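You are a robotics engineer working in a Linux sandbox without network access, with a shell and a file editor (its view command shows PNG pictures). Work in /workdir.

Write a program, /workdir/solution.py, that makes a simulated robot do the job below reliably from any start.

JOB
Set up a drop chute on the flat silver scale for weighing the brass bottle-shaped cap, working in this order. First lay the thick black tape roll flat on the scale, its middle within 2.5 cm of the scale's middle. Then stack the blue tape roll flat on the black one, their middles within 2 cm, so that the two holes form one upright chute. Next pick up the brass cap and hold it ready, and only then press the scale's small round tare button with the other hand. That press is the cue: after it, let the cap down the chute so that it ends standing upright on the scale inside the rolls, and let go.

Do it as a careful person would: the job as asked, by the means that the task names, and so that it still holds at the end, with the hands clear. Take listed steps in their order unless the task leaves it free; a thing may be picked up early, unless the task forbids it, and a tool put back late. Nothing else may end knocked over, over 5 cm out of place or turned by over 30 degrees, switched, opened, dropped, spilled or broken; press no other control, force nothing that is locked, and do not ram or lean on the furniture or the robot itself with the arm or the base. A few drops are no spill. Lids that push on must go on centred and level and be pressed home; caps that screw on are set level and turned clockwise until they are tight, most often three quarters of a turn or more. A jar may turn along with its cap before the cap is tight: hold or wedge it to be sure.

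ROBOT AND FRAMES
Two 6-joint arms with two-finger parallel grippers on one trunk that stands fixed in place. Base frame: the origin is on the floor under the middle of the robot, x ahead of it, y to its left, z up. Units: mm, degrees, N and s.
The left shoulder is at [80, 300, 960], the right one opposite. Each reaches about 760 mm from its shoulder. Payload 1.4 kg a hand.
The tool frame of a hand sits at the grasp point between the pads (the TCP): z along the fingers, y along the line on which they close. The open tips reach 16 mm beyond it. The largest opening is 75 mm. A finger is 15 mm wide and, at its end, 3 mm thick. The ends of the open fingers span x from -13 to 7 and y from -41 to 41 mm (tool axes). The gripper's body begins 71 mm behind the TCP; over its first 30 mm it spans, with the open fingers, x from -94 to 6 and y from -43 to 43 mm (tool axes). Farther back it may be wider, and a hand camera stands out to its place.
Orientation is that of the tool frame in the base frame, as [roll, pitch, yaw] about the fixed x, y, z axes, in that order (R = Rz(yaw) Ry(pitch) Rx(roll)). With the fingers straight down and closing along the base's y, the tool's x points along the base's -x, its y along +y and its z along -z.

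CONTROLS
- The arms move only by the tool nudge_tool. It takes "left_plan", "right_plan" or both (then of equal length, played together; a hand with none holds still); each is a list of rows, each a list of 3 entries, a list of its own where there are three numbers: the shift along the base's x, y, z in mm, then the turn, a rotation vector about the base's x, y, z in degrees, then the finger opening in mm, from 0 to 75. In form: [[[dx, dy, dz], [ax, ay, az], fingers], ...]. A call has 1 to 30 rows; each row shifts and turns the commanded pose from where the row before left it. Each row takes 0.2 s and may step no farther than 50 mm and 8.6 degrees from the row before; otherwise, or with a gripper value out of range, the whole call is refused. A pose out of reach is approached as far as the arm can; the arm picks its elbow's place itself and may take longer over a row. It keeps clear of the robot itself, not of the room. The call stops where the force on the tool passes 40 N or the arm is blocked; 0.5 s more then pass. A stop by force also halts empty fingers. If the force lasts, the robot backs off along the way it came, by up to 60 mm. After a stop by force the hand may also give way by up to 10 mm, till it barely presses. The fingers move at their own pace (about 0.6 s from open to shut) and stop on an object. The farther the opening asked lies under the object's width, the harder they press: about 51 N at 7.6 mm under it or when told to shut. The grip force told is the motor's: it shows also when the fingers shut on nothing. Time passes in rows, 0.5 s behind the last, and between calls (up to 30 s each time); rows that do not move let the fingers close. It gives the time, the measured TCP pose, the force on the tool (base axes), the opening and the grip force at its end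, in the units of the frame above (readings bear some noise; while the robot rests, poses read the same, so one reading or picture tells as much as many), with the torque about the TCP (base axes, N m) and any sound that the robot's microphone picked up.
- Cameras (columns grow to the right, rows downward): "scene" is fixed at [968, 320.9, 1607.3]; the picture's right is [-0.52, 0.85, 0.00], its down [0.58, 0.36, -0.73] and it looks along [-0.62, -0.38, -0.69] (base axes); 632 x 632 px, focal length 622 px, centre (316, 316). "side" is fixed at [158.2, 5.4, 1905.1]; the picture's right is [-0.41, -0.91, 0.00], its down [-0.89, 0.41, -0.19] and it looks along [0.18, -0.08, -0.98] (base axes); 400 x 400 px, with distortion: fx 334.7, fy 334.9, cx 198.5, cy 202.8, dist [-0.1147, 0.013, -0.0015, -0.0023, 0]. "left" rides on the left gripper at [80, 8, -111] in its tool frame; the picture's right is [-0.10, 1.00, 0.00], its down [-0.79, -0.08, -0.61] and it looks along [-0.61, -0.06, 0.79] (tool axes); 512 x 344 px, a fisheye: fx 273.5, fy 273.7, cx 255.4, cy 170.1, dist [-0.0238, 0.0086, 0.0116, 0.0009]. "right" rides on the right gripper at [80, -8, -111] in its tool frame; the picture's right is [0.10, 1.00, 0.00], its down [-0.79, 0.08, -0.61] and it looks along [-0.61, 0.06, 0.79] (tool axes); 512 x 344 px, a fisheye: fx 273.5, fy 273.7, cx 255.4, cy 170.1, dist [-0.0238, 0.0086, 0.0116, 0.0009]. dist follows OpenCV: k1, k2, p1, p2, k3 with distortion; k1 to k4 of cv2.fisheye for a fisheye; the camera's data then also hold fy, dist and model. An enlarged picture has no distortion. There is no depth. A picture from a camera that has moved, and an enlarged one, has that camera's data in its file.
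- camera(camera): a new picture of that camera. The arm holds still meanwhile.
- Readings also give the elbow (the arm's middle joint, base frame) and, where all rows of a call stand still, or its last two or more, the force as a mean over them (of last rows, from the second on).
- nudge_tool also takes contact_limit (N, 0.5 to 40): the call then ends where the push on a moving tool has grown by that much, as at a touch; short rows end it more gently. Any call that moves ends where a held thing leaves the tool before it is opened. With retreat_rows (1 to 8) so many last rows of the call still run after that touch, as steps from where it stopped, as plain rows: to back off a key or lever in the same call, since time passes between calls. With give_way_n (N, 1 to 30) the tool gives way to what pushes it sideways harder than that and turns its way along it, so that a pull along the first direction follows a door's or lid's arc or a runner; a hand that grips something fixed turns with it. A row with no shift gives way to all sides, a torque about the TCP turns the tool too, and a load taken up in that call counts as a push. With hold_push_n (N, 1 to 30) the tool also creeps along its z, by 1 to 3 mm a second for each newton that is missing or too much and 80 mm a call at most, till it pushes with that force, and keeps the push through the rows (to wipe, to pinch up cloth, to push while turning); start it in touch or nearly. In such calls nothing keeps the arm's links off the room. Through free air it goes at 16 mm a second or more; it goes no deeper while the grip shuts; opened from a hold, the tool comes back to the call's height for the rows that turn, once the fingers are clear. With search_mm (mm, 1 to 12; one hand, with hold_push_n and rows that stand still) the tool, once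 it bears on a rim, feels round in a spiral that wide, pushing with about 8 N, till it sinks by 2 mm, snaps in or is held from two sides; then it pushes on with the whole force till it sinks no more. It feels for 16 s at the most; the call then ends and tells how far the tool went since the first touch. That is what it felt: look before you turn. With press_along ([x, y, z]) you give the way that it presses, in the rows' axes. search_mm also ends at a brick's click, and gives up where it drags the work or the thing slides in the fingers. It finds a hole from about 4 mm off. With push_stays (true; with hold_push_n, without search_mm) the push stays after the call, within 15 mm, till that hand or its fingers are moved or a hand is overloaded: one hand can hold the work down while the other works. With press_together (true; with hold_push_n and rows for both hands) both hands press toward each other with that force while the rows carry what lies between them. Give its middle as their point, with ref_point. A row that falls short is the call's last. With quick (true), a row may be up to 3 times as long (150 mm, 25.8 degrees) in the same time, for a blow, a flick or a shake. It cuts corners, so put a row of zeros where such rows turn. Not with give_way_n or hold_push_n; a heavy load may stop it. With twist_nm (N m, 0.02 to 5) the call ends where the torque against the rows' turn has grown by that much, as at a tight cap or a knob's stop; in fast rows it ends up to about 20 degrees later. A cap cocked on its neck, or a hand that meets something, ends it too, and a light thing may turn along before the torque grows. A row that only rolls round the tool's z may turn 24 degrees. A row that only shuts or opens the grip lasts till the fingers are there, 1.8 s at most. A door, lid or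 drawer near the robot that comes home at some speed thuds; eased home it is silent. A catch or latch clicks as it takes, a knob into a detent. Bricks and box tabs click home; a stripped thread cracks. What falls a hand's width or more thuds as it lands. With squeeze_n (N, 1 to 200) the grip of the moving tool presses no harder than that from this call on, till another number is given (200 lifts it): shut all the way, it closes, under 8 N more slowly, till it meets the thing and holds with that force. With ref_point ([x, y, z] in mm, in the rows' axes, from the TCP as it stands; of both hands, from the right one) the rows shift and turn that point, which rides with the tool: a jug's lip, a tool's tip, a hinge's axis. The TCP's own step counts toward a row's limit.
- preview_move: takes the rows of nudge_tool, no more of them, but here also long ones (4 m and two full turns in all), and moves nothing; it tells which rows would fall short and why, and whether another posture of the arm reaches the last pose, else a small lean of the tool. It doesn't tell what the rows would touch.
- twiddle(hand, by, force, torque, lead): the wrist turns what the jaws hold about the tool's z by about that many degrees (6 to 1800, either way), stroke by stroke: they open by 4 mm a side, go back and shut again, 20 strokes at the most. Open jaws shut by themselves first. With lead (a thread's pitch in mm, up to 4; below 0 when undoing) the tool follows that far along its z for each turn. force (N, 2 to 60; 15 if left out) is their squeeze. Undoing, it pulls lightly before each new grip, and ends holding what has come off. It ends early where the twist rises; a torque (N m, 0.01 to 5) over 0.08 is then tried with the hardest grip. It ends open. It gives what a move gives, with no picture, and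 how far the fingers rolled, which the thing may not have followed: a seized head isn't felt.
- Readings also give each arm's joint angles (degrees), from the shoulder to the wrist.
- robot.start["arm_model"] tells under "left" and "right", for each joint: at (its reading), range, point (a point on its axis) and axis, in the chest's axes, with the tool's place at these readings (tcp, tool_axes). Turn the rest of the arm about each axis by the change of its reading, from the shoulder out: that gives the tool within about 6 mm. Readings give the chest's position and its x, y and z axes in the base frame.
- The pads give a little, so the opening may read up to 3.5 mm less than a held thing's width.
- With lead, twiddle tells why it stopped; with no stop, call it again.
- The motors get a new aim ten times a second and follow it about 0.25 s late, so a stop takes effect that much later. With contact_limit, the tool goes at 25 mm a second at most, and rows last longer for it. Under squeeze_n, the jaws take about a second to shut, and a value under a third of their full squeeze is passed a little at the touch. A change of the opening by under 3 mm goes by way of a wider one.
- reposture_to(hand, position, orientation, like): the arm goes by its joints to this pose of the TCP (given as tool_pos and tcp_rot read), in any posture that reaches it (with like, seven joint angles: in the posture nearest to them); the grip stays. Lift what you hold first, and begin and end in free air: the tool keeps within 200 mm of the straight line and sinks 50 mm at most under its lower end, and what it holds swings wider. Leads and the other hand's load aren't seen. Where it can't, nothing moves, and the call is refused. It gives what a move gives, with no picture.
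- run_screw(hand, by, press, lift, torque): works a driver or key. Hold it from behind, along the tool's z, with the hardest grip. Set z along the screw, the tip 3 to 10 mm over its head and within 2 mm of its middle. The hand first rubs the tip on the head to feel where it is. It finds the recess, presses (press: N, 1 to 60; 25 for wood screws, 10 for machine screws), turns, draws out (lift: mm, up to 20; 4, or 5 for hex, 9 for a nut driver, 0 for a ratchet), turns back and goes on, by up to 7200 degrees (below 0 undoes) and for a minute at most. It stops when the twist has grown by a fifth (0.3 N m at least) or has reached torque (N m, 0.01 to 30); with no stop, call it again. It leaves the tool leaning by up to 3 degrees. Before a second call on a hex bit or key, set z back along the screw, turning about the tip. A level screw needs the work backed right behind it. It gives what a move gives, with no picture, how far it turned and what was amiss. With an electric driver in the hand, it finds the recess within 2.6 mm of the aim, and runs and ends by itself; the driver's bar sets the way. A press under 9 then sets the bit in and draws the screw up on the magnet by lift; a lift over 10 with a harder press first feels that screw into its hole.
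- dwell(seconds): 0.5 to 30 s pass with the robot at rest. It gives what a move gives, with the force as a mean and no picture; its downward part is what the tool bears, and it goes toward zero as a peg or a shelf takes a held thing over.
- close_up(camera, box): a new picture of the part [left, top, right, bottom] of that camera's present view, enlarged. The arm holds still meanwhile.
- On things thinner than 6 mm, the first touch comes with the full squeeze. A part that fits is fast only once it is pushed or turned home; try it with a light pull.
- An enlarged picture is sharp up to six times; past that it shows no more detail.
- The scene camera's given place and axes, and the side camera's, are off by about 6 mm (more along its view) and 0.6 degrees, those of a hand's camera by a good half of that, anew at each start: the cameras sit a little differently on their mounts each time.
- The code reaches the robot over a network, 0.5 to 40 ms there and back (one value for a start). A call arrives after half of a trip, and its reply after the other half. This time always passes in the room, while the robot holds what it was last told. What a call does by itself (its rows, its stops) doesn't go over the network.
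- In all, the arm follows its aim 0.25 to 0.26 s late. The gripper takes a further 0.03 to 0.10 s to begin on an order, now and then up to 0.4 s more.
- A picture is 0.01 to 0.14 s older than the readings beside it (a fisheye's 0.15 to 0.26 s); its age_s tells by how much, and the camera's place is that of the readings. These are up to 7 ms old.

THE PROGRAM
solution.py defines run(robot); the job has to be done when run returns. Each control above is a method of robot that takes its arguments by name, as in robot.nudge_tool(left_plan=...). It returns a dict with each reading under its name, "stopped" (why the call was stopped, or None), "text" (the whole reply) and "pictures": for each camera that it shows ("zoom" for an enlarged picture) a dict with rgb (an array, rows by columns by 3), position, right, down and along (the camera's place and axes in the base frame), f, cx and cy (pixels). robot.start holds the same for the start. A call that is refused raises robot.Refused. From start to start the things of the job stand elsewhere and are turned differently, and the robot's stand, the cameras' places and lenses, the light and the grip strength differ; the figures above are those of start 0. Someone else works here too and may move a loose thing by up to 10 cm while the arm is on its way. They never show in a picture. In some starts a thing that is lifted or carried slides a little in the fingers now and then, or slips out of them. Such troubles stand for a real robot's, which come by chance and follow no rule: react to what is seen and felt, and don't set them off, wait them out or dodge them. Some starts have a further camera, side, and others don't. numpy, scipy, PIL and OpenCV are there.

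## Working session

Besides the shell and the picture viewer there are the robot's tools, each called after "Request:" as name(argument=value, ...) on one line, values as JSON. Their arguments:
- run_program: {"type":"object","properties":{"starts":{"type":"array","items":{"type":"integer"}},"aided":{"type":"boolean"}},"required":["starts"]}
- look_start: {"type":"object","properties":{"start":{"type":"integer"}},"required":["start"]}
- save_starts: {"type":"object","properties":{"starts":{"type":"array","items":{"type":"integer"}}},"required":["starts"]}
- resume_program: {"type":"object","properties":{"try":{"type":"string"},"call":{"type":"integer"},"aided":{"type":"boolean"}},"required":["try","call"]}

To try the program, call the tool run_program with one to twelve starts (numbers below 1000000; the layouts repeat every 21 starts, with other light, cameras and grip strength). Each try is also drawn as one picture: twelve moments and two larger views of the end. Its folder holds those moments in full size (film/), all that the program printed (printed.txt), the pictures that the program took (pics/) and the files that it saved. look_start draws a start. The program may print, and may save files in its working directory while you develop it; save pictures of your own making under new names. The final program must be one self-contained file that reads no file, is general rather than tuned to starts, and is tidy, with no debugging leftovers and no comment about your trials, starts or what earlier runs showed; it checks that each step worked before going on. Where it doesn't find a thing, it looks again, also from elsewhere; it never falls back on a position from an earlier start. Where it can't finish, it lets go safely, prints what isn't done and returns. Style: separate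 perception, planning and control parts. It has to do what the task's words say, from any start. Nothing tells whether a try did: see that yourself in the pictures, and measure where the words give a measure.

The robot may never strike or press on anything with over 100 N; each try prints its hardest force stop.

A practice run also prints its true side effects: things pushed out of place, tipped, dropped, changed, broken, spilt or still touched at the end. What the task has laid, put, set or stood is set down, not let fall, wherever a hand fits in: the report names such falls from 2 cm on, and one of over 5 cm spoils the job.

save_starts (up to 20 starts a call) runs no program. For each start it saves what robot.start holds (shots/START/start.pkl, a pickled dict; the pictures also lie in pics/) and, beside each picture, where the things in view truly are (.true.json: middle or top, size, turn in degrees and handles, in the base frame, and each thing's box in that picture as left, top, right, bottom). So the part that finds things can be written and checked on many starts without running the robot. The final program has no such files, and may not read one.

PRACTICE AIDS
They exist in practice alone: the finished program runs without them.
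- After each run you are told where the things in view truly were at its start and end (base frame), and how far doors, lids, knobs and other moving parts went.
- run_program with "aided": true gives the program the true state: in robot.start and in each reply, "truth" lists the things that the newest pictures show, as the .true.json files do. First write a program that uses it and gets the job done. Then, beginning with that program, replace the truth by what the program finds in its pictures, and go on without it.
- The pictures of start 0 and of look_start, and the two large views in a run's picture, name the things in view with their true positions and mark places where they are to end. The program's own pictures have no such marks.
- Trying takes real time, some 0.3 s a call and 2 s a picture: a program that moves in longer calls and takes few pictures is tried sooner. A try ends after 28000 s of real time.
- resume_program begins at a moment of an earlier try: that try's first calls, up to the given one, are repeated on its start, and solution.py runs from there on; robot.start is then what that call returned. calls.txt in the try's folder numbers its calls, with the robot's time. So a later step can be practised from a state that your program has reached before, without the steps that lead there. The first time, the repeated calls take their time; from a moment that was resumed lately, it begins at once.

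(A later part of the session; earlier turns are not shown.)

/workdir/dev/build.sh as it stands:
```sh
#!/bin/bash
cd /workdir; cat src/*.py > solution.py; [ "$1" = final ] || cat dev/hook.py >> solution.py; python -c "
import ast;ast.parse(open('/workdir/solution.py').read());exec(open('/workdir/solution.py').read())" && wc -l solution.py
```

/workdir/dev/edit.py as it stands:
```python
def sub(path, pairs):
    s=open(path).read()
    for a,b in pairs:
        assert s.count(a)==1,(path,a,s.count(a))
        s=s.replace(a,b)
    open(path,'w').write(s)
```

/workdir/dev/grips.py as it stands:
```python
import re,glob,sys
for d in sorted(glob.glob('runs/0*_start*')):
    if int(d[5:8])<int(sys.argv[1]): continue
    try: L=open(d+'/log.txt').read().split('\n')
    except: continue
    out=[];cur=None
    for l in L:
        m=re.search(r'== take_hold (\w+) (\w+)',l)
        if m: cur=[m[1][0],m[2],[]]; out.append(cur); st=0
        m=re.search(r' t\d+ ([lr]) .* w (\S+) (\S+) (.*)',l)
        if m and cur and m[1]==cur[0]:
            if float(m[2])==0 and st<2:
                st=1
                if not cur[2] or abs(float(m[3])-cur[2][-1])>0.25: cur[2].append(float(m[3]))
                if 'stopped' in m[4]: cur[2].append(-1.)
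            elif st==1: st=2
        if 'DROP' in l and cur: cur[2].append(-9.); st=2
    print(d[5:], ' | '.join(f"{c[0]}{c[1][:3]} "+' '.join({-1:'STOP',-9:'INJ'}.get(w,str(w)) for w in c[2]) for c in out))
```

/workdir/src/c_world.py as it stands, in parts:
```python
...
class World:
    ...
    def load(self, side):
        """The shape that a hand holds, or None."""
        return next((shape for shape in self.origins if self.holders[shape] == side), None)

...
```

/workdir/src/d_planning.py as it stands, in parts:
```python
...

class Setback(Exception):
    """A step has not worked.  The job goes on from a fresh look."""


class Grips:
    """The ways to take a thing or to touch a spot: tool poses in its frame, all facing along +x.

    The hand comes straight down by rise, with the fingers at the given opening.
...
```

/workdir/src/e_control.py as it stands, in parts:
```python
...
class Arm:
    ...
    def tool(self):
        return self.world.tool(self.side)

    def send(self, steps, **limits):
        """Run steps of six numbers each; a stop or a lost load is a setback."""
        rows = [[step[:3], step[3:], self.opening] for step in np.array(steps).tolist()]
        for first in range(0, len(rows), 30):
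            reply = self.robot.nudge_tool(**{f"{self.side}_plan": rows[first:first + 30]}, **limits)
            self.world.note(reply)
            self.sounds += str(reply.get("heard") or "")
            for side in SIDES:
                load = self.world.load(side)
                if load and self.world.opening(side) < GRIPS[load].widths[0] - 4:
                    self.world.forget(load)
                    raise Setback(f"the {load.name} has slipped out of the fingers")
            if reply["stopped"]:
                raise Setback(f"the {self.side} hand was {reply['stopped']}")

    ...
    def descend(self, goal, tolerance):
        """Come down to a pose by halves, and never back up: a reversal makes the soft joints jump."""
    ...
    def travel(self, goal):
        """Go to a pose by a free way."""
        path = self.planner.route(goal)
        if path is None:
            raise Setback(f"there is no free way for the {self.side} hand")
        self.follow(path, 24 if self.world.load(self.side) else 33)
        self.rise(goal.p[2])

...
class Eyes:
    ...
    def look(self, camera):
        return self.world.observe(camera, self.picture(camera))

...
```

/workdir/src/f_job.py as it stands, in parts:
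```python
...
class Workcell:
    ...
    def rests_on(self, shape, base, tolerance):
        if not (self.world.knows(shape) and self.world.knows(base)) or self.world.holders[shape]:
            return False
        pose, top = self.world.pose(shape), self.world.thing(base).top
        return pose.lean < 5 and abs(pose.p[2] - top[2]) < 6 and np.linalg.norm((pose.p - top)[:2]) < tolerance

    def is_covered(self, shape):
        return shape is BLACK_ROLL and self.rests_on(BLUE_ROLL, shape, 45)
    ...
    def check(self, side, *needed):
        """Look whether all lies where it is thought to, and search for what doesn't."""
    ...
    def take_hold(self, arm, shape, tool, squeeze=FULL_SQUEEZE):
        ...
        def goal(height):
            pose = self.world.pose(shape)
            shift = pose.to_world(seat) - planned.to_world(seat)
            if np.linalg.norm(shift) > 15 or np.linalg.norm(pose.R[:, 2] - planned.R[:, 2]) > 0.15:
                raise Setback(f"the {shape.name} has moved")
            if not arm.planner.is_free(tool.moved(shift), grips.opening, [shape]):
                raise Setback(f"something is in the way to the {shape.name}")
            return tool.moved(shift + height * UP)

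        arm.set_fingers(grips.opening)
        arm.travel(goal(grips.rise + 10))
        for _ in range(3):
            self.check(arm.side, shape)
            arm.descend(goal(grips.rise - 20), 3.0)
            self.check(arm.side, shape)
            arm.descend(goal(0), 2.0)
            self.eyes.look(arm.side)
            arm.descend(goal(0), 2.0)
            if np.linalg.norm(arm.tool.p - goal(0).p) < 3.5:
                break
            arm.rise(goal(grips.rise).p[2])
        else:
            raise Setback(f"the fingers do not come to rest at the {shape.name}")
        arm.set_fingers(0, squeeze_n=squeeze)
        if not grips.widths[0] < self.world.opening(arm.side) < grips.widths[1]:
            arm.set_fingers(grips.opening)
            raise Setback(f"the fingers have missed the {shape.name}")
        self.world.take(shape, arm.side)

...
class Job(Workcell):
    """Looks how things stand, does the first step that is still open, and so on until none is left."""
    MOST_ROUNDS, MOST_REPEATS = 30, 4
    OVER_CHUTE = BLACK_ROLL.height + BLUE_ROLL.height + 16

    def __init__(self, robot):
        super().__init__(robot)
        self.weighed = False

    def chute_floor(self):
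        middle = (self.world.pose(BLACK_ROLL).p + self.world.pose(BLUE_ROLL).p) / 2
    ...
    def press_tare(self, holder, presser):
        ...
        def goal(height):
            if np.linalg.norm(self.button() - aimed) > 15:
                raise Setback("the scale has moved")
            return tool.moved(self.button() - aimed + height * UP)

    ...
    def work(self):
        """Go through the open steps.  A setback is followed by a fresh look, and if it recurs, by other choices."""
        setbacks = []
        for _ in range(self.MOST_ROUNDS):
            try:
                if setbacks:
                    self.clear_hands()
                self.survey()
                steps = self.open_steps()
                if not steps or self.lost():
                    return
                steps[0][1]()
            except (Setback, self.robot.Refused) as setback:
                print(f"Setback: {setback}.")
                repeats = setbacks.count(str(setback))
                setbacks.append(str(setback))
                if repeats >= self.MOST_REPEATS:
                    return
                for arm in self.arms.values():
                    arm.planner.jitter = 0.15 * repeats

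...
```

```bash
cd /workdir; python - <<'E'
exec(open('dev/edit.py').read())
sub('src/d_planning.py',[('''class Setback(Exception):
    """A step has not worked.  The job goes on from a fresh look."""
''','''class Setback(Exception):
    """A step has not worked.  The job goes on from a fresh look."""


class Mishap(Setback):
    """A setback by chance, which is no reason to give up or to choose otherwise."""
''')])
sub('src/e_control.py',[('raise Setback(f"the {load.name} has slipped','raise Mishap(f"the {load.name} has slipped'),
('''        return False



    def find_cap_in''','''        return False

    def find_cap_in''')])
sub('src/f_job.py',[('raise Setback(f"the {shape.name} has moved")','raise Mishap(f"the {shape.name} has moved")'),
('raise Setback("the scale has moved")','raise Mishap("the scale has moved")'),
('''        arm.travel(goal(grips.rise + 10))
        for _ in range(3):
            self.check(arm.side, shape)
            arm.descend(goal(grips.rise - 20), 3.0)
            self.check(arm.side, shape)
            arm.descend(goal(0), 2.0)
            self.eyes.look(arm.side)
            arm.descend(goal(0), 2.0)
            if np.linalg.norm(arm.tool.p - goal(0).p) < 3.5:
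                break
''','''        arm.travel(goal(grips.rise + 10))
        overshoot = 0.0
        for _ in range(3):
            self.check(arm.side, shape)
            arm.descend(goal(grips.rise - 20), 3.0)
            self.check(arm.side, shape)
            arm.descend(goal(overshoot), 2.0)
            self.eyes.look(arm.side)
            arm.descend(goal(overshoot), 2.0)
            if np.linalg.norm(arm.tool.p - goal(0).p) < 3.5:
                break
            overshoot = np.clip(0.7 * (goal(overshoot).p[2] - arm.tool.p[2]), 0, 6)
'''),
('MOST_ROUNDS, MOST_REPEATS = 30, 4','MOST_ROUNDS, MOST_REPEATS = 40, 4'),
('''                repeats = setbacks.count(str(setback))
''','''                repeats = 0 if isinstance(setback, Mishap) else setbacks.count(str(setback))
''')])
E
dev/build.sh
```

```text
1935 solution.py
```

Request:
run_program(starts=[42,43,44,45,46,47,48,49,50,51,52,53])

```text
start 42: the program ran to its end; ended at 271 s after 173 calls; force stops 0; side effects: none; picture: runs/019_start42/film.png
truly, at the start (base frame, mm): duct tape middle [405.0, 224.0, 924.0], turned 127.0 degrees; parts scale middle [464.0, -65.0, 909.0], turned 155.0 degrees; masking tape middle [500.0, -328.0, 912.0], turned 108.0 degrees; brass master cap middle [636.0, 132.0, 939.0], turned -125.0 degrees; parts scale tare button middle [450.0, 36.0, 919.0], slid to -0.0 (shut 0.0, open 2.0); ring lift switch middle [360.0, 640.0, 987.0], turned to 0.0 degrees (shut 0.0, open 60.0); count button middle [240.0, 640.0, 984.0], slid to -0.0 (shut 0.0, open 4.0); left start button middle [635.0, 205.0, 962.0], slid to -0.0 (shut 0.0, open 4.0); gauge plunger middle [395.0, -790.0, 1152.0], slid to -0.0 (shut 0.0, open 32.0); right start button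 middle [635.0, -305.0, 962.0], slid to -0.0 (shut 0.0, open 4.0); red light switch middle [360.0, 740.0, 987.0], turned to 60.0 degrees (shut 0.0, open 60.0)
truly, at the end (base frame, mm): duct tape middle [463.0, -67.0, 942.0], turned 112.0 degrees; parts scale middle [464.0, -65.0, 909.0], turned 155.0 degrees; masking tape middle [465.0, -66.0, 978.0], turned 139.0 degrees; brass master cap middle [467.0, -70.0, 957.0], turned -151.0 degrees; parts scale tare button middle [450.0, 36.0, 919.0], slid to -0.0 (shut 0.0, open 2.0); count button middle [240.0, 640.0, 984.0], slid to -0.0 (shut 0.0, open 4.0); ring lift switch middle [360.0, 640.0, 987.0], turned to 0.0 degrees (shut 0.0, open 60.0); right start button middle [635.0, -305.0, 962.0], slid to -0.0 (shut 0.0, open 4.0); left start button middle [635.0, 205.0, 962.0], slid to -0.0 (shut 0.0, open 4.0); red light switch middle [360.0, 740.0, 987.0], turned to 60.0 degrees (shut 0.0, open 60.0); load button middle [240.0, 780.0, 984.0], slid to -0.0 (shut 0.0, open 4.0); pocket tray middle [668.0, -510.0, 915.0], turned -93.0 degrees; gauge plunger middle [395.0, -790.0, 1152.0], slid to -0.0 (shut 0.0, open 32.0)
truly, parts that move: parts scale tare button slides from 0 (shut) to 2 (open) mm: -0 at the start, -0 to 2 on the way, -0 at the end; ring lift switch turns from 0 (shut) to 60 (open) degrees: 0 at the start, 0 to 0 on the way, 0 at the end; count button slides from 0 (shut) to 4 (open) mm: -0 at the start, -0 to -0 on the way, -0 at the end; left start button slides from 0 (shut) to 4 (open) mm: -0 at the start, -0 to -0 on the way, -0 at the end; gauge plunger slides from 0 (shut) to 32 (open) mm: -0 at the start, -0 to -0 on the way, -0 at the end; right start button slides from 0 (shut) to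 4 (open) mm: -0 at the start, -0 to -0 on the way, -0 at the end; red light switch turns from 0 (shut) to 60 (open) degrees: 60 at the start, 60 to 60 on the way, 60 at the end; park button slides from 0 (shut) to 4 (open) mm: -0 at the start, -0 to -0 on the way, -0 at the end
Setback: the black roll has moved.
Done: the cap stands upright in the chute on the tared scale.
calls 173 real 469

start 43: the program ran to its end; ended at 282 s after 193 calls; force stops 0; side effects: none; picture: runs/019_start43/film.png
truly, at the start (base frame, mm): duct tape middle [551.0, 209.0, 924.0], turned -71.0 degrees; parts scale middle [520.0, 29.0, 909.0], turned -90.0 degrees; masking tape middle [525.0, -161.0, 912.0], turned 85.0 degrees; brass master cap middle [672.0, 138.0, 939.0], turned -89.0 degrees; parts scale tare button middle [434.0, -26.0, 919.0], slid to -0.0 (shut 0.0, open 2.0); pocket tray middle [718.0, -260.0, 915.0], turned -93.0 degrees; left start button middle [685.0, 455.0, 962.0], slid to -0.0 (shut 0.0, open 4.0)
truly, at the end (base frame, mm): duct tape middle [522.0, 26.0, 942.0], turned -85.0 degrees; parts scale middle [520.0, 29.0, 909.0], turned -90.0 degrees; masking tape middle [523.0, 28.0, 978.0], turned 103.0 degrees; brass master cap middle [524.0, 26.0, 957.0], turned -105.0 degrees; parts scale tare button middle [434.0, -26.0, 919.0], slid to -0.0 (shut 0.0, open 2.0); gauge plunger middle [445.0, -540.0, 1152.0], slid to -0.0 (shut 0.0, open 32.0); left start button middle [685.0, 455.0, 962.0], slid to -0.0 (shut 0.0, open 4.0)
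truly, parts that move: parts scale tare button slides from 0 (shut) to 2 (open) mm: -0 at the start, -0 to 2 on the way, -0 at the end; left start button slides from 0 (shut) to 4 (open) mm: -0 at the start, -0 to -0 on the way, -0 at the end; gauge plunger slides from 0 (shut) to 32 (open) mm: -0 at the start, -0 to -0 on the way, -0 at the end; right start button slides from 0 (shut) to 4 (open) mm: -0 at the start, -0 to -0 on the way, -0 at the end
Setback: the black roll has slipped out of the fingers.
Done: the cap stands upright in the chute on the tared scale.
calls 193 real 451

start 44: the program ran to its end; ended at 264 s after 180 calls; force stops 0; side effects: none; picture: runs/019_start44/film.png
truly, at the start (base frame, mm): duct tape middle [453.0, 164.0, 924.0], turned 94.0 degrees; parts scale middle [518.0, -100.0, 909.0], turned -82.0 degrees; masking tape middle [516.0, -300.0, 912.0], turned -94.0 degrees; brass master cap middle [655.0, 129.0, 939.0], turned -138.0 degrees; parts scale tare button middle [440.0, -166.0, 919.0], slid to -0.0 (shut 0.0, open 2.0); left start button middle [685.0, 255.0, 962.0], slid to -0.0 (shut 0.0, open 4.0); right start button middle [685.0, -255.0, 962.0], slid to -0.0 (shut 0.0, open 4.0); count button middle [290.0, 690.0, 984.0], slid to -0.0 (shut 0.0, open 4.0); ring lift switch middle [410.0, 690.0, 987.0], turned to 0.0 degrees (shut 0.0, open 60.0); pocket tray middle [718.0, -460.0, 915.0], turned -93.0 degrees
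truly, at the end (base frame, mm): duct tape middle [519.0, -101.0, 942.0], turned 76.0 degrees; parts scale middle [518.0, -100.0, 909.0], turned -82.0 degrees; masking tape middle [520.0, -100.0, 978.0], turned -60.0 degrees; brass master cap middle [525.0, -106.0, 957.0], turned -164.0 degrees; parts scale tare button middle [440.0, -166.0, 919.0], slid to -0.0 (shut 0.0, open 2.0); count button middle [290.0, 690.0, 984.0], slid to -0.0 (shut 0.0, open 4.0); ring lift switch middle [410.0, 690.0, 987.0], turned to 0.0 degrees (shut 0.0, open 60.0); park button middle [290.0, 760.0, 984.0], slid to -0.0 (shut 0.0, open 4.0); gauge plunger middle [445.0, -740.0, 1152.0], slid to -0.0 (shut 0.0, open 32.0); left start button middle [685.0, 255.0, 962.0], slid to -0.0 (shut 0.0, open 4.0); right start button middle [685.0, -255.0, 962.0], slid to -0.0 (shut 0.0, open 4.0)
truly, parts that move: parts scale tare button slides from 0 (shut) to 2 (open) mm: -0 at the start, -0 to 2 on the way, -0 at the end; left start button slides from 0 (shut) to 4 (open) mm: -0 at the start, -0 to -0 on the way, -0 at the end; right start button slides from 0 (shut) to 4 (open) mm: -0 at the start, -0 to -0 on the way, -0 at the end; count button slides from 0 (shut) to 4 (open) mm: -0 at the start, -0 to -0 on the way, -0 at the end; ring lift switch turns from 0 (shut) to 60 (open) degrees: 0 at the start, 0 to 0 on the way, 0 at the end; park button slides from 0 (shut) to 4 (open) mm: -0 at the start, -0 to -0 on the way, -0 at the end; gauge plunger slides from 0 (shut) to 32 (open) mm: -0 at the start, -0 to -0 on the way, -0 at the end
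Setback: the blue roll has moved.
Done: the cap stands upright in the chute on the tared scale.
calls 180 real 463

start 45: the program ran to its end; ended at 266 s after 175 calls; force stops 0; side effects: none; picture: runs/019_start45/film.png
truly, at the start (base frame, mm): duct tape middle [522.0, 449.0, 924.0], turned 103.0 degrees; parts scale middle [487.0, 117.0, 909.0], turned 175.0 degrees; masking tape middle [473.0, -150.0, 912.0], turned 175.0 degrees; brass master cap middle [533.0, 298.0, 939.0], turned -80.0 degrees; parts scale tare button middle [440.0, 208.0, 919.0], slid to -0.0 (shut 0.0, open 2.0); count button middle [290.0, 690.0, 984.0], slid to -0.0 (shut 0.0, open 4.0); park button middle [290.0, 760.0, 984.0], slid to -0.0 (shut 0.0, open 4.0); ring lift switch middle [410.0, 690.0, 987.0], turned to 0.0 degrees (shut 0.0, open 60.0); load button middle [290.0, 830.0, 984.0], slid to -0.0 (shut 0.0, open 4.0); red light switch middle [410.0, 790.0, 987.0], turned to 60.0 degrees (shut 0.0, open 60.0); right start button middle [685.0, -255.0, 962.0], slid to -0.0 (shut 0.0, open 4.0); lane dial middle [290.0, 926.0, 986.0], turned to 0.0 degrees (shut 0.0, open 150.0); pocket tray middle [718.0, -460.0, 915.0], turned -93.0 degrees; air pressure knob middle [410.0, 900.0, 986.0], turned to 180.0 degrees (shut 0.0, open 270.0)
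truly, at the end (base frame, mm): duct tape middle [487.0, 118.0, 942.0], turned 53.0 degrees; parts scale middle [487.0, 117.0, 909.0], turned 175.0 degrees; masking tape middle [488.0, 118.0, 978.0], turned -148.0 degrees; brass master cap middle [488.0, 116.0, 957.0], turned -103.0 degrees; parts scale tare button middle [440.0, 208.0, 919.0], slid to -0.0 (shut 0.0, open 2.0); count button middle [290.0, 690.0, 984.0], slid to -0.0 (shut 0.0, open 4.0); ring lift switch middle [410.0, 690.0, 987.0], turned to 0.0 degrees (shut 0.0, open 60.0); park button middle [290.0, 760.0, 984.0], slid to -0.0 (shut 0.0, open 4.0); gauge plunger middle [445.0, -740.0, 1152.0], slid to -0.0 (shut 0.0, open 32.0); left start button middle [685.0, 255.0, 962.0], slid to -0.0 (shut 0.0, open 4.0); right start button middle [685.0, -255.0, 962.0], slid to -0.0 (shut 0.0, open 4.0)
truly, parts that move: parts scale tare button slides from 0 (shut) to 2 (open) mm: -0 at the start, -0 to 2 on the way, -0 at the end; count button slides from 0 (shut) to 4 (open) mm: -0 at the start, -0 to -0 on the way, -0 at the end; park button slides from 0 (shut) to 4 (open) mm: -0 at the start, -0 to -0 on the way, -0 at the end; ring lift switch turns from 0 (shut) to 60 (open) degrees: 0 at the start, 0 to 0 on the way, 0 at the end; load button slides from 0 (shut) to 4 (open) mm: -0 at the start, -0 to -0 on the way, -0 at the end; red light switch turns from 0 (shut) to 60 (open) degrees: 60 at the start, 60 to 60 on the way, 60 at the end; right start button slides from 0 (shut) to 4 (open) mm: -0 at the start, -0 to -0 on the way, -0 at the end; lane dial turns from 0 (shut) to 150 (open) degrees: 0 at the start, 0 to 0 on the way, 0 at the end
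Setback: the black roll has moved.
Done: the cap stands upright in the chute on the tared scale.
calls 175 real 474

start 46: the program ran to its end; ended at 290 s after 205 calls; force stops 0; side effects: none; picture: runs/019_start46/film.png
truly, at the start (base frame, mm): duct tape middle [427.0, 258.0, 924.0], turned -176.0 degrees; parts scale middle [529.0, -50.0, 909.0], turned -90.0 degrees; masking tape middle [511.0, -257.0, 912.0], turned -122.0 degrees; brass master cap middle [618.0, 110.0, 939.0], turned -40.0 degrees; parts scale tare button middle [443.0, -105.0, 919.0], slid to -0.0 (shut 0.0, open 2.0); ring lift switch middle [410.0, 690.0, 987.0], turned to 0.0 degrees (shut 0.0, open 60.0); right start button middle [685.0, -255.0, 962.0], slid to -0.0 (shut 0.0, open 4.0); left start button middle [685.0, 255.0, 962.0], slid to -0.0 (shut 0.0, open 4.0); pocket tray middle [718.0, -460.0, 915.0], turned -93.0 degrees
truly, at the end (base frame, mm): duct tape middle [530.0, -52.0, 942.0], turned 157.0 degrees; parts scale middle [529.0, -50.0, 909.0], turned -90.0 degrees; masking tape middle [531.0, -50.0, 978.0], turned -90.0 degrees; brass master cap middle [538.0, -55.0, 957.0], turned -56.0 degrees; parts scale tare button middle [443.0, -105.0, 919.0], slid to -0.0 (shut 0.0, open 2.0); ring lift switch middle [410.0, 690.0, 987.0], turned to 0.0 degrees (shut 0.0, open 60.0); gauge plunger middle [445.0, -740.0, 1152.0], slid to -0.0 (shut 0.0, open 32.0); left start button middle [685.0, 255.0, 962.0], slid to -0.0 (shut 0.0, open 4.0); right start button middle [685.0, -255.0, 962.0], slid to -0.0 (shut 0.0, open 4.0)
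truly, parts that move: parts scale tare button slides from 0 (shut) to 2 (open) mm: -0 at the start, -0 to 2 on the way, -0 at the end; ring lift switch turns from 0 (shut) to 60 (open) degrees: 0 at the start, 0 to 0 on the way, 0 at the end; right start button slides from 0 (shut) to 4 (open) mm: -0 at the start, -0 to -0 on the way, -0 at the end; left start button slides from 0 (shut) to 4 (open) mm: -0 at the start, -0 to -0 on the way, -0 at the end; gauge plunger slides from 0 (shut) to 32 (open) mm: -0 at the start, -0 to -0 on the way, -0 at the end; count button slides from 0 (shut) to 4 (open) mm: -0 at the start, -0 to -0 on the way, -0 at the end; park button slides from 0 (shut) to 4 (open) mm: -0 at the start, -0 to -0 on the way, -0 at the end
Setback: the blue roll has moved.
Done: the cap stands upright in the chute on the tared scale.
calls 205 real 466

start 47: the program ran to its end; ended at 238 s after 161 calls; force stops 0; side effects: none; picture: runs/019_start47/film.png
truly, at the start (base frame, mm): duct tape middle [449.0, 191.0, 924.0], turned 155.0 degrees; parts scale middle [499.0, 12.0, 909.0], turned -88.0 degrees; masking tape middle [436.0, -211.0, 912.0], turned 71.0 degrees; brass master cap middle [695.0, 118.0, 939.0], turned -144.0 degrees; parts scale tare button middle [415.0, -46.0, 919.0], slid to -0.0 (shut 0.0, open 2.0); pocket tray middle [718.0, -260.0, 915.0], turned -93.0 degrees; left start button middle [685.0, 455.0, 962.0], slid to -0.0 (shut 0.0, open 4.0)
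truly, at the end (base frame, mm): duct tape middle [499.0, 11.0, 942.0], turned 140.0 degrees; parts scale middle [499.0, 12.0, 909.0], turned -88.0 degrees; masking tape middle [499.0, 12.0, 978.0], turned 82.0 degrees; brass master cap middle [499.0, 10.0, 957.0], turned -165.0 degrees; parts scale tare button middle [415.0, -46.0, 919.0], slid to -0.0 (shut 0.0, open 2.0); gauge plunger middle [445.0, -540.0, 1152.0], slid to -0.0 (shut 0.0, open 32.0); left start button middle [685.0, 455.0, 962.0], slid to -0.0 (shut 0.0, open 4.0)
truly, parts that move: parts scale tare button slides from 0 (shut) to 2 (open) mm: -0 at the start, -0 to 2 on the way, -0 at the end; left start button slides from 0 (shut) to 4 (open) mm: -0 at the start, -0 to -0 on the way, -0 at the end; gauge plunger slides from 0 (shut) to 32 (open) mm: -0 at the start, -0 to -0 on the way, -0 at the end; right start button slides from 0 (shut) to 4 (open) mm: -0 at the start, -0 to -0 on the way, -0 at the end
Done: the cap stands upright in the chute on the tared scale.
calls 161 real 413

start 48: the program ran to its end; ended at 235 s after 158 calls; force stops 0; side effects: none; picture: runs/019_start48/film.png
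truly, at the start (base frame, mm): duct tape middle [433.0, 470.0, 924.0], turned 135.0 degrees; parts scale middle [421.0, 186.0, 909.0], turned 12.0 degrees; masking tape middle [389.0, -147.0, 912.0], turned 158.0 degrees; brass master cap middle [594.0, 440.0, 939.0], turned -38.0 degrees; parts scale tare button middle [493.0, 113.0, 919.0], slid to -0.0 (shut 0.0, open 2.0); count button middle [240.0, 690.0, 984.0], slid to -0.0 (shut 0.0, open 4.0); park button middle [240.0, 760.0, 984.0], slid to -0.0 (shut 0.0, open 4.0); ring lift switch middle [360.0, 690.0, 987.0], turned to 0.0 degrees (shut 0.0, open 60.0); load button middle [240.0, 830.0, 984.0], slid to -0.0 (shut 0.0, open 4.0); red light switch middle [360.0, 790.0, 987.0], turned to 60.0 degrees (shut 0.0, open 60.0); gauge plunger middle [395.0, -740.0, 1152.0], slid to -0.0 (shut 0.0, open 32.0); lane dial middle [240.0, 926.0, 986.0], turned to 0.0 degrees (shut 0.0, open 150.0); air pressure knob middle [360.0, 900.0, 986.0], turned to 180.0 degrees (shut 0.0, open 270.0)
truly, at the end (base frame, mm): duct tape middle [422.0, 185.0, 942.0], turned 90.0 degrees; parts scale middle [421.0, 186.0, 909.0], turned 12.0 degrees; masking tape middle [424.0, 184.0, 978.0], turned -169.0 degrees; brass master cap middle [429.0, 184.0, 957.0], turned -70.0 degrees; parts scale tare button middle [493.0, 113.0, 919.0], slid to -0.0 (shut 0.0, open 2.0); ring lift switch middle [360.0, 690.0, 987.0], turned to 0.0 degrees (shut 0.0, open 60.0); left start button middle [635.0, 255.0, 962.0], slid to -0.0 (shut 0.0, open 4.0); right start button middle [635.0, -255.0, 962.0], slid to -0.0 (shut 0.0, open 4.0); gauge plunger middle [395.0, -740.0, 1152.0], slid to -0.0 (shut 0.0, open 32.0); pocket tray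 middle [668.0, -460.0, 915.0], turned -93.0 degrees; red light switch middle [360.0, 790.0, 987.0], turned to 60.0 degrees (shut 0.0, open 60.0)
truly, parts that move: parts scale tare button slides from 0 (shut) to 2 (open) mm: -0 at the start, -0 to 2 on the way, -0 at the end; count button slides from 0 (shut) to 4 (open) mm: -0 at the start, -0 to -0 on the way, -0 at the end; park button slides from 0 (shut) to 4 (open) mm: -0 at the start, -0 to -0 on the way, -0 at the end; ring lift switch turns from 0 (shut) to 60 (open) degrees: 0 at the start, 0 to 0 on the way, 0 at the end; load button slides from 0 (shut) to 4 (open) mm: -0 at the start, -0 to -0 on the way, -0 at the end; red light switch turns from 0 (shut) to 60 (open) degrees: 60 at the start, 60 to 60 on the way, 60 at the end; gauge plunger slides from 0 (shut) to 32 (open) mm: -0 at the start, -0 to -0 on the way, -0 at the end; lane dial turns from 0 (shut) to 150 (open) degrees: 0 at the start, 0 to 0 on the way, 0 at the end
Done: the cap stands upright in the chute on the tared scale.
calls 158 real 416

start 49: the program ran to its end; ended at 319 s after 218 calls; force stops 0; side effects: none; picture: runs/019_start49/film.png
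truly, at the start (base frame, mm): duct tape middle [558.0, 269.0, 924.0], turned -2.0 degrees; parts scale middle [580.0, 63.0, 909.0], turned 173.0 degrees; masking tape middle [560.0, -219.0, 912.0], turned -171.0 degrees; brass master cap middle [709.0, 326.0, 939.0], turned 32.0 degrees; parts scale tare button middle [536.0, 155.0, 919.0], slid to -0.0 (shut 0.0, open 2.0); left start button middle [785.0, 255.0, 962.0], slid to -0.0 (shut 0.0, open 4.0); right start button middle [785.0, -255.0, 962.0], slid to -0.0 (shut 0.0, open 4.0); count button middle [390.0, 690.0, 984.0], slid to -0.0 (shut 0.0, open 4.0); ring lift switch middle [510.0, 690.0, 987.0], turned to 0.0 degrees (shut 0.0, open 60.0)
truly, at the end (base frame, mm): duct tape middle [580.0, 61.0, 942.0], turned -21.0 degrees; parts scale middle [580.0, 63.0, 909.0], turned 173.0 degrees; masking tape middle [581.0, 63.0, 978.0], turned -155.0 degrees; brass master cap middle [585.0, 57.0, 957.0], turned 5.0 degrees; parts scale tare button middle [536.0, 155.0, 919.0], slid to -0.0 (shut 0.0, open 2.0); count button middle [390.0, 690.0, 984.0], slid to -0.0 (shut 0.0, open 4.0); ring lift switch middle [510.0, 690.0, 987.0], turned to 0.0 degrees (shut 0.0, open 60.0); park button middle [390.0, 760.0, 984.0], slid to -0.0 (shut 0.0, open 4.0)
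truly, parts that move: parts scale tare button slides from 0 (shut) to 2 (open) mm: -0 at the start, -0 to 2 on the way, -0 at the end; left start button slides from 0 (shut) to 4 (open) mm: -0 at the start, -0 to -0 on the way, -0 at the end; right start button slides from 0 (shut) to 4 (open) mm: -0 at the start, -0 to -0 on the way, -0 at the end; count button slides from 0 (shut) to 4 (open) mm: -0 at the start, -0 to -0 on the way, -0 at the end; ring lift switch turns from 0 (shut) to 60 (open) degrees: 0 at the start, 0 to 0 on the way, 0 at the end; park button slides from 0 (shut) to 4 (open) mm: -0 at the start, -0 to -0 on the way, -0 at the end
Setback: the fingers do not come to rest at the brass cap.
Done: the cap stands upright in the chute on the tared scale.
calls 218 real 493

start 50: the program ran to its end; ended at 281 s after 186 calls; force stops 0; side effects: none; picture: runs/019_start50/film.png
truly, at the start (base frame, mm): duct tape middle [543.0, 279.0, 924.0], turned 121.0 degrees; parts scale middle [536.0, -17.0, 909.0], turned 16.0 degrees; masking tape middle [457.0, -333.0, 912.0], turned -67.0 degrees; brass master cap middle [688.0, 66.0, 939.0], turned -127.0 degrees; parts scale tare button middle [613.0, -84.0, 919.0], slid to -0.0 (shut 0.0, open 2.0); ring lift switch middle [360.0, 640.0, 987.0], turned to 0.0 degrees (shut 0.0, open 60.0); left start button middle [635.0, 205.0, 962.0], slid to -0.0 (shut 0.0, open 4.0); gauge plunger middle [395.0, -790.0, 1152.0], slid to -0.0 (shut 0.0, open 32.0); right start button middle [635.0, -305.0, 962.0], slid to -0.0 (shut 0.0, open 4.0)
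truly, at the end (base frame, mm): duct tape middle [540.0, -19.0, 942.0], turned 91.0 degrees; parts scale middle [536.0, -17.0, 909.0], turned 16.0 degrees; masking tape middle [540.0, -17.0, 978.0], turned -42.0 degrees; brass master cap middle [541.0, -20.0, 957.0], turned -135.0 degrees; parts scale tare button middle [613.0, -84.0, 919.0], slid to -0.0 (shut 0.0, open 2.0); ring lift switch middle [360.0, 640.0, 987.0], turned to 0.0 degrees (shut 0.0, open 60.0); right start button middle [635.0, -305.0, 962.0], slid to -0.0 (shut 0.0, open 4.0); red light switch middle [360.0, 740.0, 987.0], turned to 60.0 degrees (shut 0.0, open 60.0); left start button middle [635.0, 205.0, 962.0], slid to -0.0 (shut 0.0, open 4.0); pocket tray middle [668.0, -510.0, 915.0], turned -93.0 degrees
truly, parts that move: parts scale tare button slides from 0 (shut) to 2 (open) mm: -0 at the start, -0 to 2 on the way, -0 at the end; ring lift switch turns from 0 (shut) to 60 (open) degrees: 0 at the start, 0 to 0 on the way, 0 at the end; left start button slides from 0 (shut) to 4 (open) mm: -0 at the start, -0 to -0 on the way, -0 at the end; gauge plunger slides from 0 (shut) to 32 (open) mm: -0 at the start, -0 to -0 on the way, -0 at the end; right start button slides from 0 (shut) to 4 (open) mm: -0 at the start, -0 to -0 on the way, -0 at the end; red light switch turns from 0 (shut) to 60 (open) degrees: 60 at the start, 60 to 60 on the way, 60 at the end
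Setback: the blue roll has slipped out of the fingers.
Done: the cap stands upright in the chute on the tared scale.
calls 186 real 479

start 51: the program ran to its end; ended at 260 s after 163 calls; force stops 0; side effects: none; picture: runs/019_start51/film.png
truly, at the start (base frame, mm): duct tape middle [514.0, 382.0, 924.0], turned 104.0 degrees; parts scale middle [542.0, 138.0, 909.0], turned -158.0 degrees; masking tape middle [567.0, -90.0, 912.0], turned -52.0 degrees; brass master cap middle [661.0, 371.0, 939.0], turned -27.0 degrees; parts scale tare button middle [459.0, 197.0, 919.0], slid to -0.0 (shut 0.0, open 2.0); count button middle [290.0, 690.0, 984.0], slid to -0.0 (shut 0.0, open 4.0); park button middle [290.0, 760.0, 984.0], slid to -0.0 (shut 0.0, open 4.0); ring lift switch middle [410.0, 690.0, 987.0], turned to 0.0 degrees (shut 0.0, open 60.0); load button middle [290.0, 830.0, 984.0], slid to -0.0 (shut 0.0, open 4.0); red light switch middle [410.0, 790.0, 987.0], turned to 60.0 degrees (shut 0.0, open 60.0); right start button middle [685.0, -255.0, 962.0], slid to -0.0 (shut 0.0, open 4.0); lane dial middle [290.0, 926.0, 986.0], turned to 0.0 degrees (shut 0.0, open 150.0); pocket tray middle [718.0, -460.0, 915.0], turned -93.0 degrees; air pressure knob middle [410.0, 900.0, 986.0], turned to 180.0 degrees (shut 0.0, open 270.0)
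truly, at the end (base frame, mm): duct tape middle [543.0, 138.0, 942.0], turned 73.0 degrees; parts scale middle [542.0, 138.0, 909.0], turned -158.0 degrees; masking tape middle [547.0, 138.0, 978.0], turned -28.0 degrees; brass master cap middle [546.0, 137.0, 957.0], turned -59.0 degrees; parts scale tare button middle [459.0, 197.0, 919.0], slid to -0.0 (shut 0.0, open 2.0); count button middle [290.0, 690.0, 984.0], slid to -0.0 (shut 0.0, open 4.0); ring lift switch middle [410.0, 690.0, 987.0], turned to 0.0 degrees (shut 0.0, open 60.0); park button middle [290.0, 760.0, 984.0], slid to -0.0 (shut 0.0, open 4.0); gauge plunger middle [445.0, -740.0, 1152.0], slid to -0.0 (shut 0.0, open 32.0); left start button middle [685.0, 255.0, 962.0], slid to -0.0 (shut 0.0, open 4.0); right start button middle [685.0, -255.0, 962.0], slid to -0.0 (shut 0.0, open 4.0)
truly, parts that move: parts scale tare button slides from 0 (shut) to 2 (open) mm: -0 at the start, -0 to 2 on the way, -0 at the end; count button slides from 0 (shut) to 4 (open) mm: -0 at the start, -0 to -0 on the way, -0 at the end; park button slides from 0 (shut) to 4 (open) mm: -0 at the start, -0 to -0 on the way, -0 at the end; ring lift switch turns from 0 (shut) to 60 (open) degrees: 0 at the start, 0 to 0 on the way, 0 at the end; load button slides from 0 (shut) to 4 (open) mm: -0 at the start, -0 to -0 on the way, -0 at the end; red light switch turns from 0 (shut) to 60 (open) degrees: 60 at the start, 60 to 60 on the way, 60 at the end; right start button slides from 0 (shut) to 4 (open) mm: -0 at the start, -0 to -0 on the way, -0 at the end; lane dial turns from 0 (shut) to 150 (open) degrees: 0 at the start, 0 to 0 on the way, 0 at the end
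Done: the cap stands upright in the chute on the tared scale.
calls 163 real 436

start 52: the program ran to its end; ended at 267 s after 179 calls; force stops 0; side effects: none; picture: runs/019_start52/film.png
truly, at the start (base frame, mm): duct tape middle [497.0, 145.0, 924.0], turned -85.0 degrees; parts scale middle [564.0, -95.0, 909.0], turned -76.0 degrees; masking tape middle [512.0, -278.0, 912.0], turned -85.0 degrees; brass master cap middle [619.0, 151.0, 939.0], turned 33.0 degrees; parts scale tare button middle [494.0, -169.0, 919.0], slid to -0.0 (shut 0.0, open 2.0); left start button middle [685.0, 255.0, 962.0], slid to -0.0 (shut 0.0, open 4.0); right start button middle [685.0, -255.0, 962.0], slid to -0.0 (shut 0.0, open 4.0); count button middle [290.0, 690.0, 984.0], slid to -0.0 (shut 0.0, open 4.0); ring lift switch middle [410.0, 690.0, 987.0], turned to 0.0 degrees (shut 0.0, open 60.0); pocket tray middle [718.0, -460.0, 915.0], turned -93.0 degrees
truly, at the end (base frame, mm): duct tape middle [564.0, -96.0, 942.0], turned -104.0 degrees; parts scale middle [564.0, -95.0, 909.0], turned -76.0 degrees; masking tape middle [564.0, -94.0, 978.0], turned -69.0 degrees; brass master cap middle [564.0, -96.0, 957.0], turned 4.0 degrees; parts scale tare button middle [494.0, -169.0, 919.0], slid to -0.0 (shut 0.0, open 2.0); count button middle [290.0, 690.0, 984.0], slid to -0.0 (shut 0.0, open 4.0); ring lift switch middle [410.0, 690.0, 987.0], turned to 0.0 degrees (shut 0.0, open 60.0); park button middle [290.0, 760.0, 984.0], slid to -0.0 (shut 0.0, open 4.0); gauge plunger middle [445.0, -740.0, 1152.0], slid to -0.0 (shut 0.0, open 32.0); left start button middle [685.0, 255.0, 962.0], slid to -0.0 (shut 0.0, open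 4.0); right start button middle [685.0, -255.0, 962.0], slid to -0.0 (shut 0.0, open 4.0)
truly, parts that move: parts scale tare button slides from 0 (shut) to 2 (open) mm: -0 at the start, -0 to 2 on the way, -0 at the end; left start button slides from 0 (shut) to 4 (open) mm: -0 at the start, -0 to -0 on the way, -0 at the end; right start button slides from 0 (shut) to 4 (open) mm: -0 at the start, -0 to -0 on the way, -0 at the end; count button slides from 0 (shut) to 4 (open) mm: -0 at the start, -0 to -0 on the way, -0 at the end; ring lift switch turns from 0 (shut) to 60 (open) degrees: 0 at the start, 0 to 0 on the way, 0 at the end; park button slides from 0 (shut) to 4 (open) mm: -0 at the start, -0 to -0 on the way, -0 at the end; gauge plunger slides from 0 (shut) to 32 (open) mm: -0 at the start, -0 to -0 on the way, -0 at the end
Setback: the black roll has moved.
Done: the cap stands upright in the chute on the tared scale.
calls 179 real 465

start 53: the program ran to its end; ended at 242 s after 162 calls; force stops 0; side effects: none; picture: runs/019_start53/film.png
truly, at the start (base frame, mm): duct tape middle [436.0, 210.0, 924.0], turned 150.0 degrees; parts scale middle [501.0, -76.0, 909.0], turned -113.0 degrees; masking tape middle [527.0, -296.0, 912.0], turned -163.0 degrees; brass master cap middle [732.0, 165.0, 939.0], turned 77.0 degrees; parts scale tare button middle [400.0, -94.0, 919.0], slid to -0.0 (shut 0.0, open 2.0); left start button middle [685.0, 355.0, 962.0], slid to -0.0 (shut 0.0, open 4.0); right start button middle [685.0, -155.0, 962.0], slid to -0.0 (shut 0.0, open 4.0); pocket tray middle [718.0, -360.0, 915.0], turned -93.0 degrees; count button middle [290.0, 790.0, 984.0], slid to -0.0 (shut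 0.0, open 4.0); ring lift switch middle [410.0, 790.0, 987.0], turned to 0.0 degrees (shut 0.0, open 60.0)
truly, at the end (base frame, mm): duct tape middle [501.0, -78.0, 942.0], turned 120.0 degrees; parts scale middle [501.0, -76.0, 909.0], turned -113.0 degrees; masking tape middle [503.0, -76.0, 978.0], turned -139.0 degrees; brass master cap middle [504.0, -79.0, 957.0], turned 47.0 degrees; parts scale tare button middle [400.0, -94.0, 919.0], slid to -0.0 (shut 0.0, open 2.0); gauge plunger middle [445.0, -640.0, 1152.0], slid to -0.0 (shut 0.0, open 32.0); left start button middle [685.0, 355.0, 962.0], slid to -0.0 (shut 0.0, open 4.0); count button middle [290.0, 790.0, 984.0], slid to -0.0 (shut 0.0, open 4.0)
truly, parts that move: parts scale tare button slides from 0 (shut) to 2 (open) mm: -0 at the start, -0 to 2 on the way, -0 at the end; left start button slides from 0 (shut) to 4 (open) mm: -0 at the start, -0 to -0 on the way, -0 at the end; right start button slides from 0 (shut) to 4 (open) mm: -0 at the start, -0 to -0 on the way, -0 at the end; count button slides from 0 (shut) to 4 (open) mm: -0 at the start, -0 to -0 on the way, -0 at the end; ring lift switch turns from 0 (shut) to 60 (open) degrees: 0 at the start, 0 to 0 on the way, 0 at the end; gauge plunger slides from 0 (shut) to 32 (open) mm: -0 at the start, -0 to -0 on the way, -0 at the end
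Done: the cap stands upright in the chute on the tared scale.
calls 162 real 433
```

```bash
cd /workdir; mkdir -p keep/src_019 && cp src/*.py keep/src_019/; python dev/grips.py 19; awk '/take_hold .* brass/{p=1} /press_tare/{p=0} p' runs/019_start49/log.txt | grep -v -- '-- pick' | cut -c1-170 | head -70
```

```text
019_start42 lbla  | lbla 22.7 22.3 | rblu 18.7 | lbra 14.0
019_start43 lbla 21.5 0.0 STOP 0.0 | lbla 21.1 | rblu 17.8 17.4 | lbra 13.7
019_start44 lbla 22.0 | rblu  | rblu 17.6 | lbra 14.0
019_start45 lbla  | lbla 21.6 | lblu 18.7 | lbra 13.7
019_start46 lbla 21.4 | rblu  | rblu 18.4 | lbra 13.7
019_start47 lbla 21.8 | rblu 18.7 | lbra 13.9
019_start48 lbla 21.4 | lblu 18.6 | lbra 13.8
019_start49 lbla 22.6 22.3 22.0 | rblu 19.4 | lbra  | lbra 14.2 13.9
019_start50 lbla 22.0 | rblu 18.5 0.0 STOP 0.0 | rblu 18.5 | lbra 13.6
019_start51 lbla 22.3 | lblu 19.0 | lbra 14.0
019_start52 rbla  | lbla 22.1 | rblu 18.1 | lbra 13.9
019_start53 lbla 21.7 | rblu 17.4 | lbra 13.9
 98 == take_hold left brass cap
 99 t151 l 3 cmd [0.0 0.0 0.0] lag [0.1 -0.3 0.2] F [1 -0 0] w 40.0 40.0  
100 t155 l 20 cmd [405.6 -32.7 -48.6] lag [-4.6 1.1 4.7] F [-8 1 -3] w 40.0 40.0  
101 LOOK scene   b0:0.94 b1:1.00 blu:0.99 bla:0.71 bra:0.76 sca:0.86 
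103 LOOK left   b0:0.95 bra:0.77 corr [0.7 0.5 0.9 0.1 -0.1 -0.0]
104 t159 l 7 cmd [4.0 -1.8 -20.9] lag [-0.2 0.4 6.3] F [-2 0 2] w 40.0 40.0  
105 t160 l 6 cmd [0.2 -0.4 -13.6] lag [0.2 0.3 -7.1] F [-2 0 1] w 40.0 40.0  
106 LOOK scene   b0:0.94 b1:1.00 blu:0.99 bla:0.68 bra:0.86 sca:0.87 
108 LOOK left   b0:0.88 bra:0.98 corr [0.5 -0.5 -0.4 -0.0 0.1 0.1]
109 t164 l 8 cmd [-0.8 0.2 -15.5] lag [1.8 -0.4 -3.0] F [5 -0 2] w 40.0 40.0  
110 t166 l 6 cmd [-1.7 0.4 -6.3] lag [0.1 0.1 -7.7] F [6 0 0] w 40.0 40.0  
112 LOOK left   b0:0.81 bra:0.97 corr [0.1 -0.8 -0.7 -0.0 0.1 0.0]
113 t169 l 10 cmd [-0.2 -0.0 53.2] lag [-0.8 -0.7 10.3] F [-7 0 -2] w 40.0 40.0  
114 LOOK scene   b0:0.89 b1:1.00 blu:0.99 bla:0.69 bra:0.72 sca:0.87 
116 LOOK left   b0:1.00 bra:0.85 corr [0.3 -0.1 0.6 -0.0 0.0 -0.0]
117 t173 l 7 cmd [0.4 1.4 -18.6] lag [0.2 0.5 -2.9] F [-3 0 -2] w 40.0 40.0  
118 t175 l 7 cmd [0.0 -0.6 -7.7] lag [0.4 -1.1 -9.0] F [-1 0 -1] w 40.0 40.0  
119 LOOK scene   b0:0.94 b1:1.00 blu:0.99 bla:0.72 bra:0.85 sca:0.88 
121 LOOK left   b0:0.88 bra:1.00 corr [0.2 -0.6 -0.4 -0.0 0.1 0.0]
122 t178 l 7 cmd [-0.4 1.4 -8.9] lag [-0.1 -0.5 -2.7] F [7 -0 1] w 40.0 40.0  
124 LOOK left   b0:0.80 bra:0.98 corr [0.0 -0.1 -0.5 -0.0 0.0 0.0]
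125 t182 l 9 cmd [-0.3 -0.0 39.7] lag [0.1 0.0 13.2] F [-7 -1 -2] w 40.0 40.0  
126 LOOK scene   b0:0.97 b1:1.00 blu:0.99 bla:0.69 bra:0.80 sca:0.86 
128 LOOK left   b0:0.97 bra:0.80 corr [0.1 -0.2 0.5 -0.1 0.0 -0.1]
129 t185 l 7 cmd [-0.0 0.9 -20.0] lag [-0.4 0.3 1.1] F [-1 -1 1] w 40.0 40.0  
130 t187 l 6 cmd [0.5 -0.4 -10.4] lag [-0.4 0.2 0.5] F [2 1 1] w 40.0 40.0  
131 t189 l 6 cmd [0.5 -0.2 -5.0] lag [0.1 0.2 -6.1] F [5 -0 2] w 40.0 40.0  
132 LOOK scene   b0:0.91 b1:1.00 blu:0.99 bla:0.69 bra:0.86 sca:0.87 
134 LOOK left   b0:0.86 bra:1.00 corr [0.0 -0.7 -0.3 -0.1 0.0 -0.0]
135 t192 l 7 cmd [0.1 0.5 -12.1] lag [1.6 -0.3 1.9] F [4 2 2] w 40.0 40.0  
136 t194 l 6 cmd [-1.7 0.3 -7.1] lag [0.1 -0.3 -6.0] F [6 0 1] w 40.0 40.0  
138 LOOK left   b0:0.74 bra:0.92 corr [0.2 -0.3 -0.3 -0.0 0.0 0.0]
139 t198 l 10 cmd [-0.4 -0.0 50.0] lag [-1.0 -0.4 4.3] F [-3 -1 -2] w 40.0 40.0  
139 !! take_hold left brass cap Setback('the fingers do not come to rest at the brass cap')
139 == clear_hands
140 t199 l 6 cmd [-0.1 -0.0 10.9] lag [-0.8 0.5 4.5] F [-6 -1 -3] w 40.0 40.0  
141 t204 l 20 cmd [-408.5 31.5 33.0] lag [3.9 2.8 -1.1] F [2 -0 1] w 40.0 40.0  
141 == survey
142 LOOK scene   b0:0.94 b1:1.00 blu:0.99 bla:0.70 bra:0.83 sca:0.90 
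142 -- touch right cost 0.35 at [526 154 935] az 30 tilt 55 roll 0 0.2s
142 -- touch left cost 0.20 at [528 161 936] az -24 tilt 45 roll 0 0.5s
142 == take_hold left brass cap
143 t210 l 20 cmd [406.5 -35.0 -42.1] lag [-3.1 -0.3 5.0] F [-8 0 -3] w 40.0 40.0  
144 LOOK scene   b0:0.97 b1:1.00 blu:0.99 bla:0.68 bra:0.85 sca:0.87 
146 LOOK left   b0:0.96 bra:0.78 corr [0.4 1.0 0.8 0.1 -0.1 0.0]
147 t213 l 7 cmd [3.0 -0.7 -20.9] lag [-1.2 0.6 -3.1] F [-3 1 -1] w 40.0 40.0  
148 t215 l 6 cmd [1.3 -0.7 -8.9] lag [-0.6 -0.1 -0.0] F [2 0 2] w 40.0 40.0  
149 LOOK scene   b0:0.96 b1:1.00 blu:0.99 bla:0.70 bra:0.86 sca:0.86 
151 LOOK left   b0:0.86 bra:0.99 corr [0.1 0.3 -0.5 -0.0 0.1 0.0]
152 t218 l 8 cmd [0.7 -0.0 -16.6] lag [2.1 -0.5 0.0] F [3 1 1] w 40.0 40.0  
153 t220 l 6 cmd [-2.0 0.4 -8.4] lag [0.2 -0.6 -6.3] F [4 0 2] w 40.0 40.0  
155 LOOK left   b0:0.73 bra:0.95 corr [-0.0 0.1 -0.5 -0.1 0.0 0.1]
156 t224 l 10 cmd [-0.5 -0.0 49.5] lag [0.3 -0.2 10.0] F [-6 0 -2] w 40.0 40.0  
157 LOOK scene   b0:0.98 b1:1.00 blu:0.99 bla:0.69 bra:0.79 sca:0.88 
159 LOOK left   b0:1.00 bra:0.87 corr [0.2 -0.1 0.6 -0.0 -0.0 -0.0]
160 t227 l 7 cmd [-0.5 1.0 -18.4] lag [-1.6 -1.0 -4.7] F [-0 1 0] w 40.0 40.0  
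161 t229 l 7 cmd [1.8 1.1 -6.8] lag [0.2 -0.8 -5.3] F [5 -0 2] w 40.0 40.0  
162 LOOK scene   b0:0.97 b1:1.00 blu:0.99 bla:0.69 bra:0.86 sca:0.87 
164 LOOK left   b0:0.94 bra:0.98 corr [0.0 -0.8 -0.4 -0.0 0.1 -0.0]
165 t233 l 7 cmd [0.1 1.6 -11.5] lag [0.2 -0.7 -2.1] F [7 -0 0] w 40.0 40.0  
166 t234 l 6 cmd [-0.2 0.7 -3.3] lag [-0.5 0.7 -5.6] F [1 -0 -2] w 40.0 40.0  
168 LOOK left   b0:0.84 bra:0.95 corr [-0.0 -1.4 -0.4 -0.1 0.0 -0.0]
169 t237 l 3 cmd [0.0 0.0 0.0] lag [0.1 0.4 0.4] F [3 -1 -0] w 0.0 14.2 {'squeeze_n': 200} 
170 t239 l 8 cmd [-0.4 -0.0 35.0] lag [-5.3 -0.1 -5.9] F [-9 0 -5] w 0.0 13.9  
171 LOOK scene   b0:0.99 b1:1.00 blu:0.99 bla:0.68 bra:0.75 sca:0.87 
173 LOOK left   b0:0.90 bra:0.92 corr [-0.0 -0.1 -0.0 -0.0 0.1 -0.0]
```

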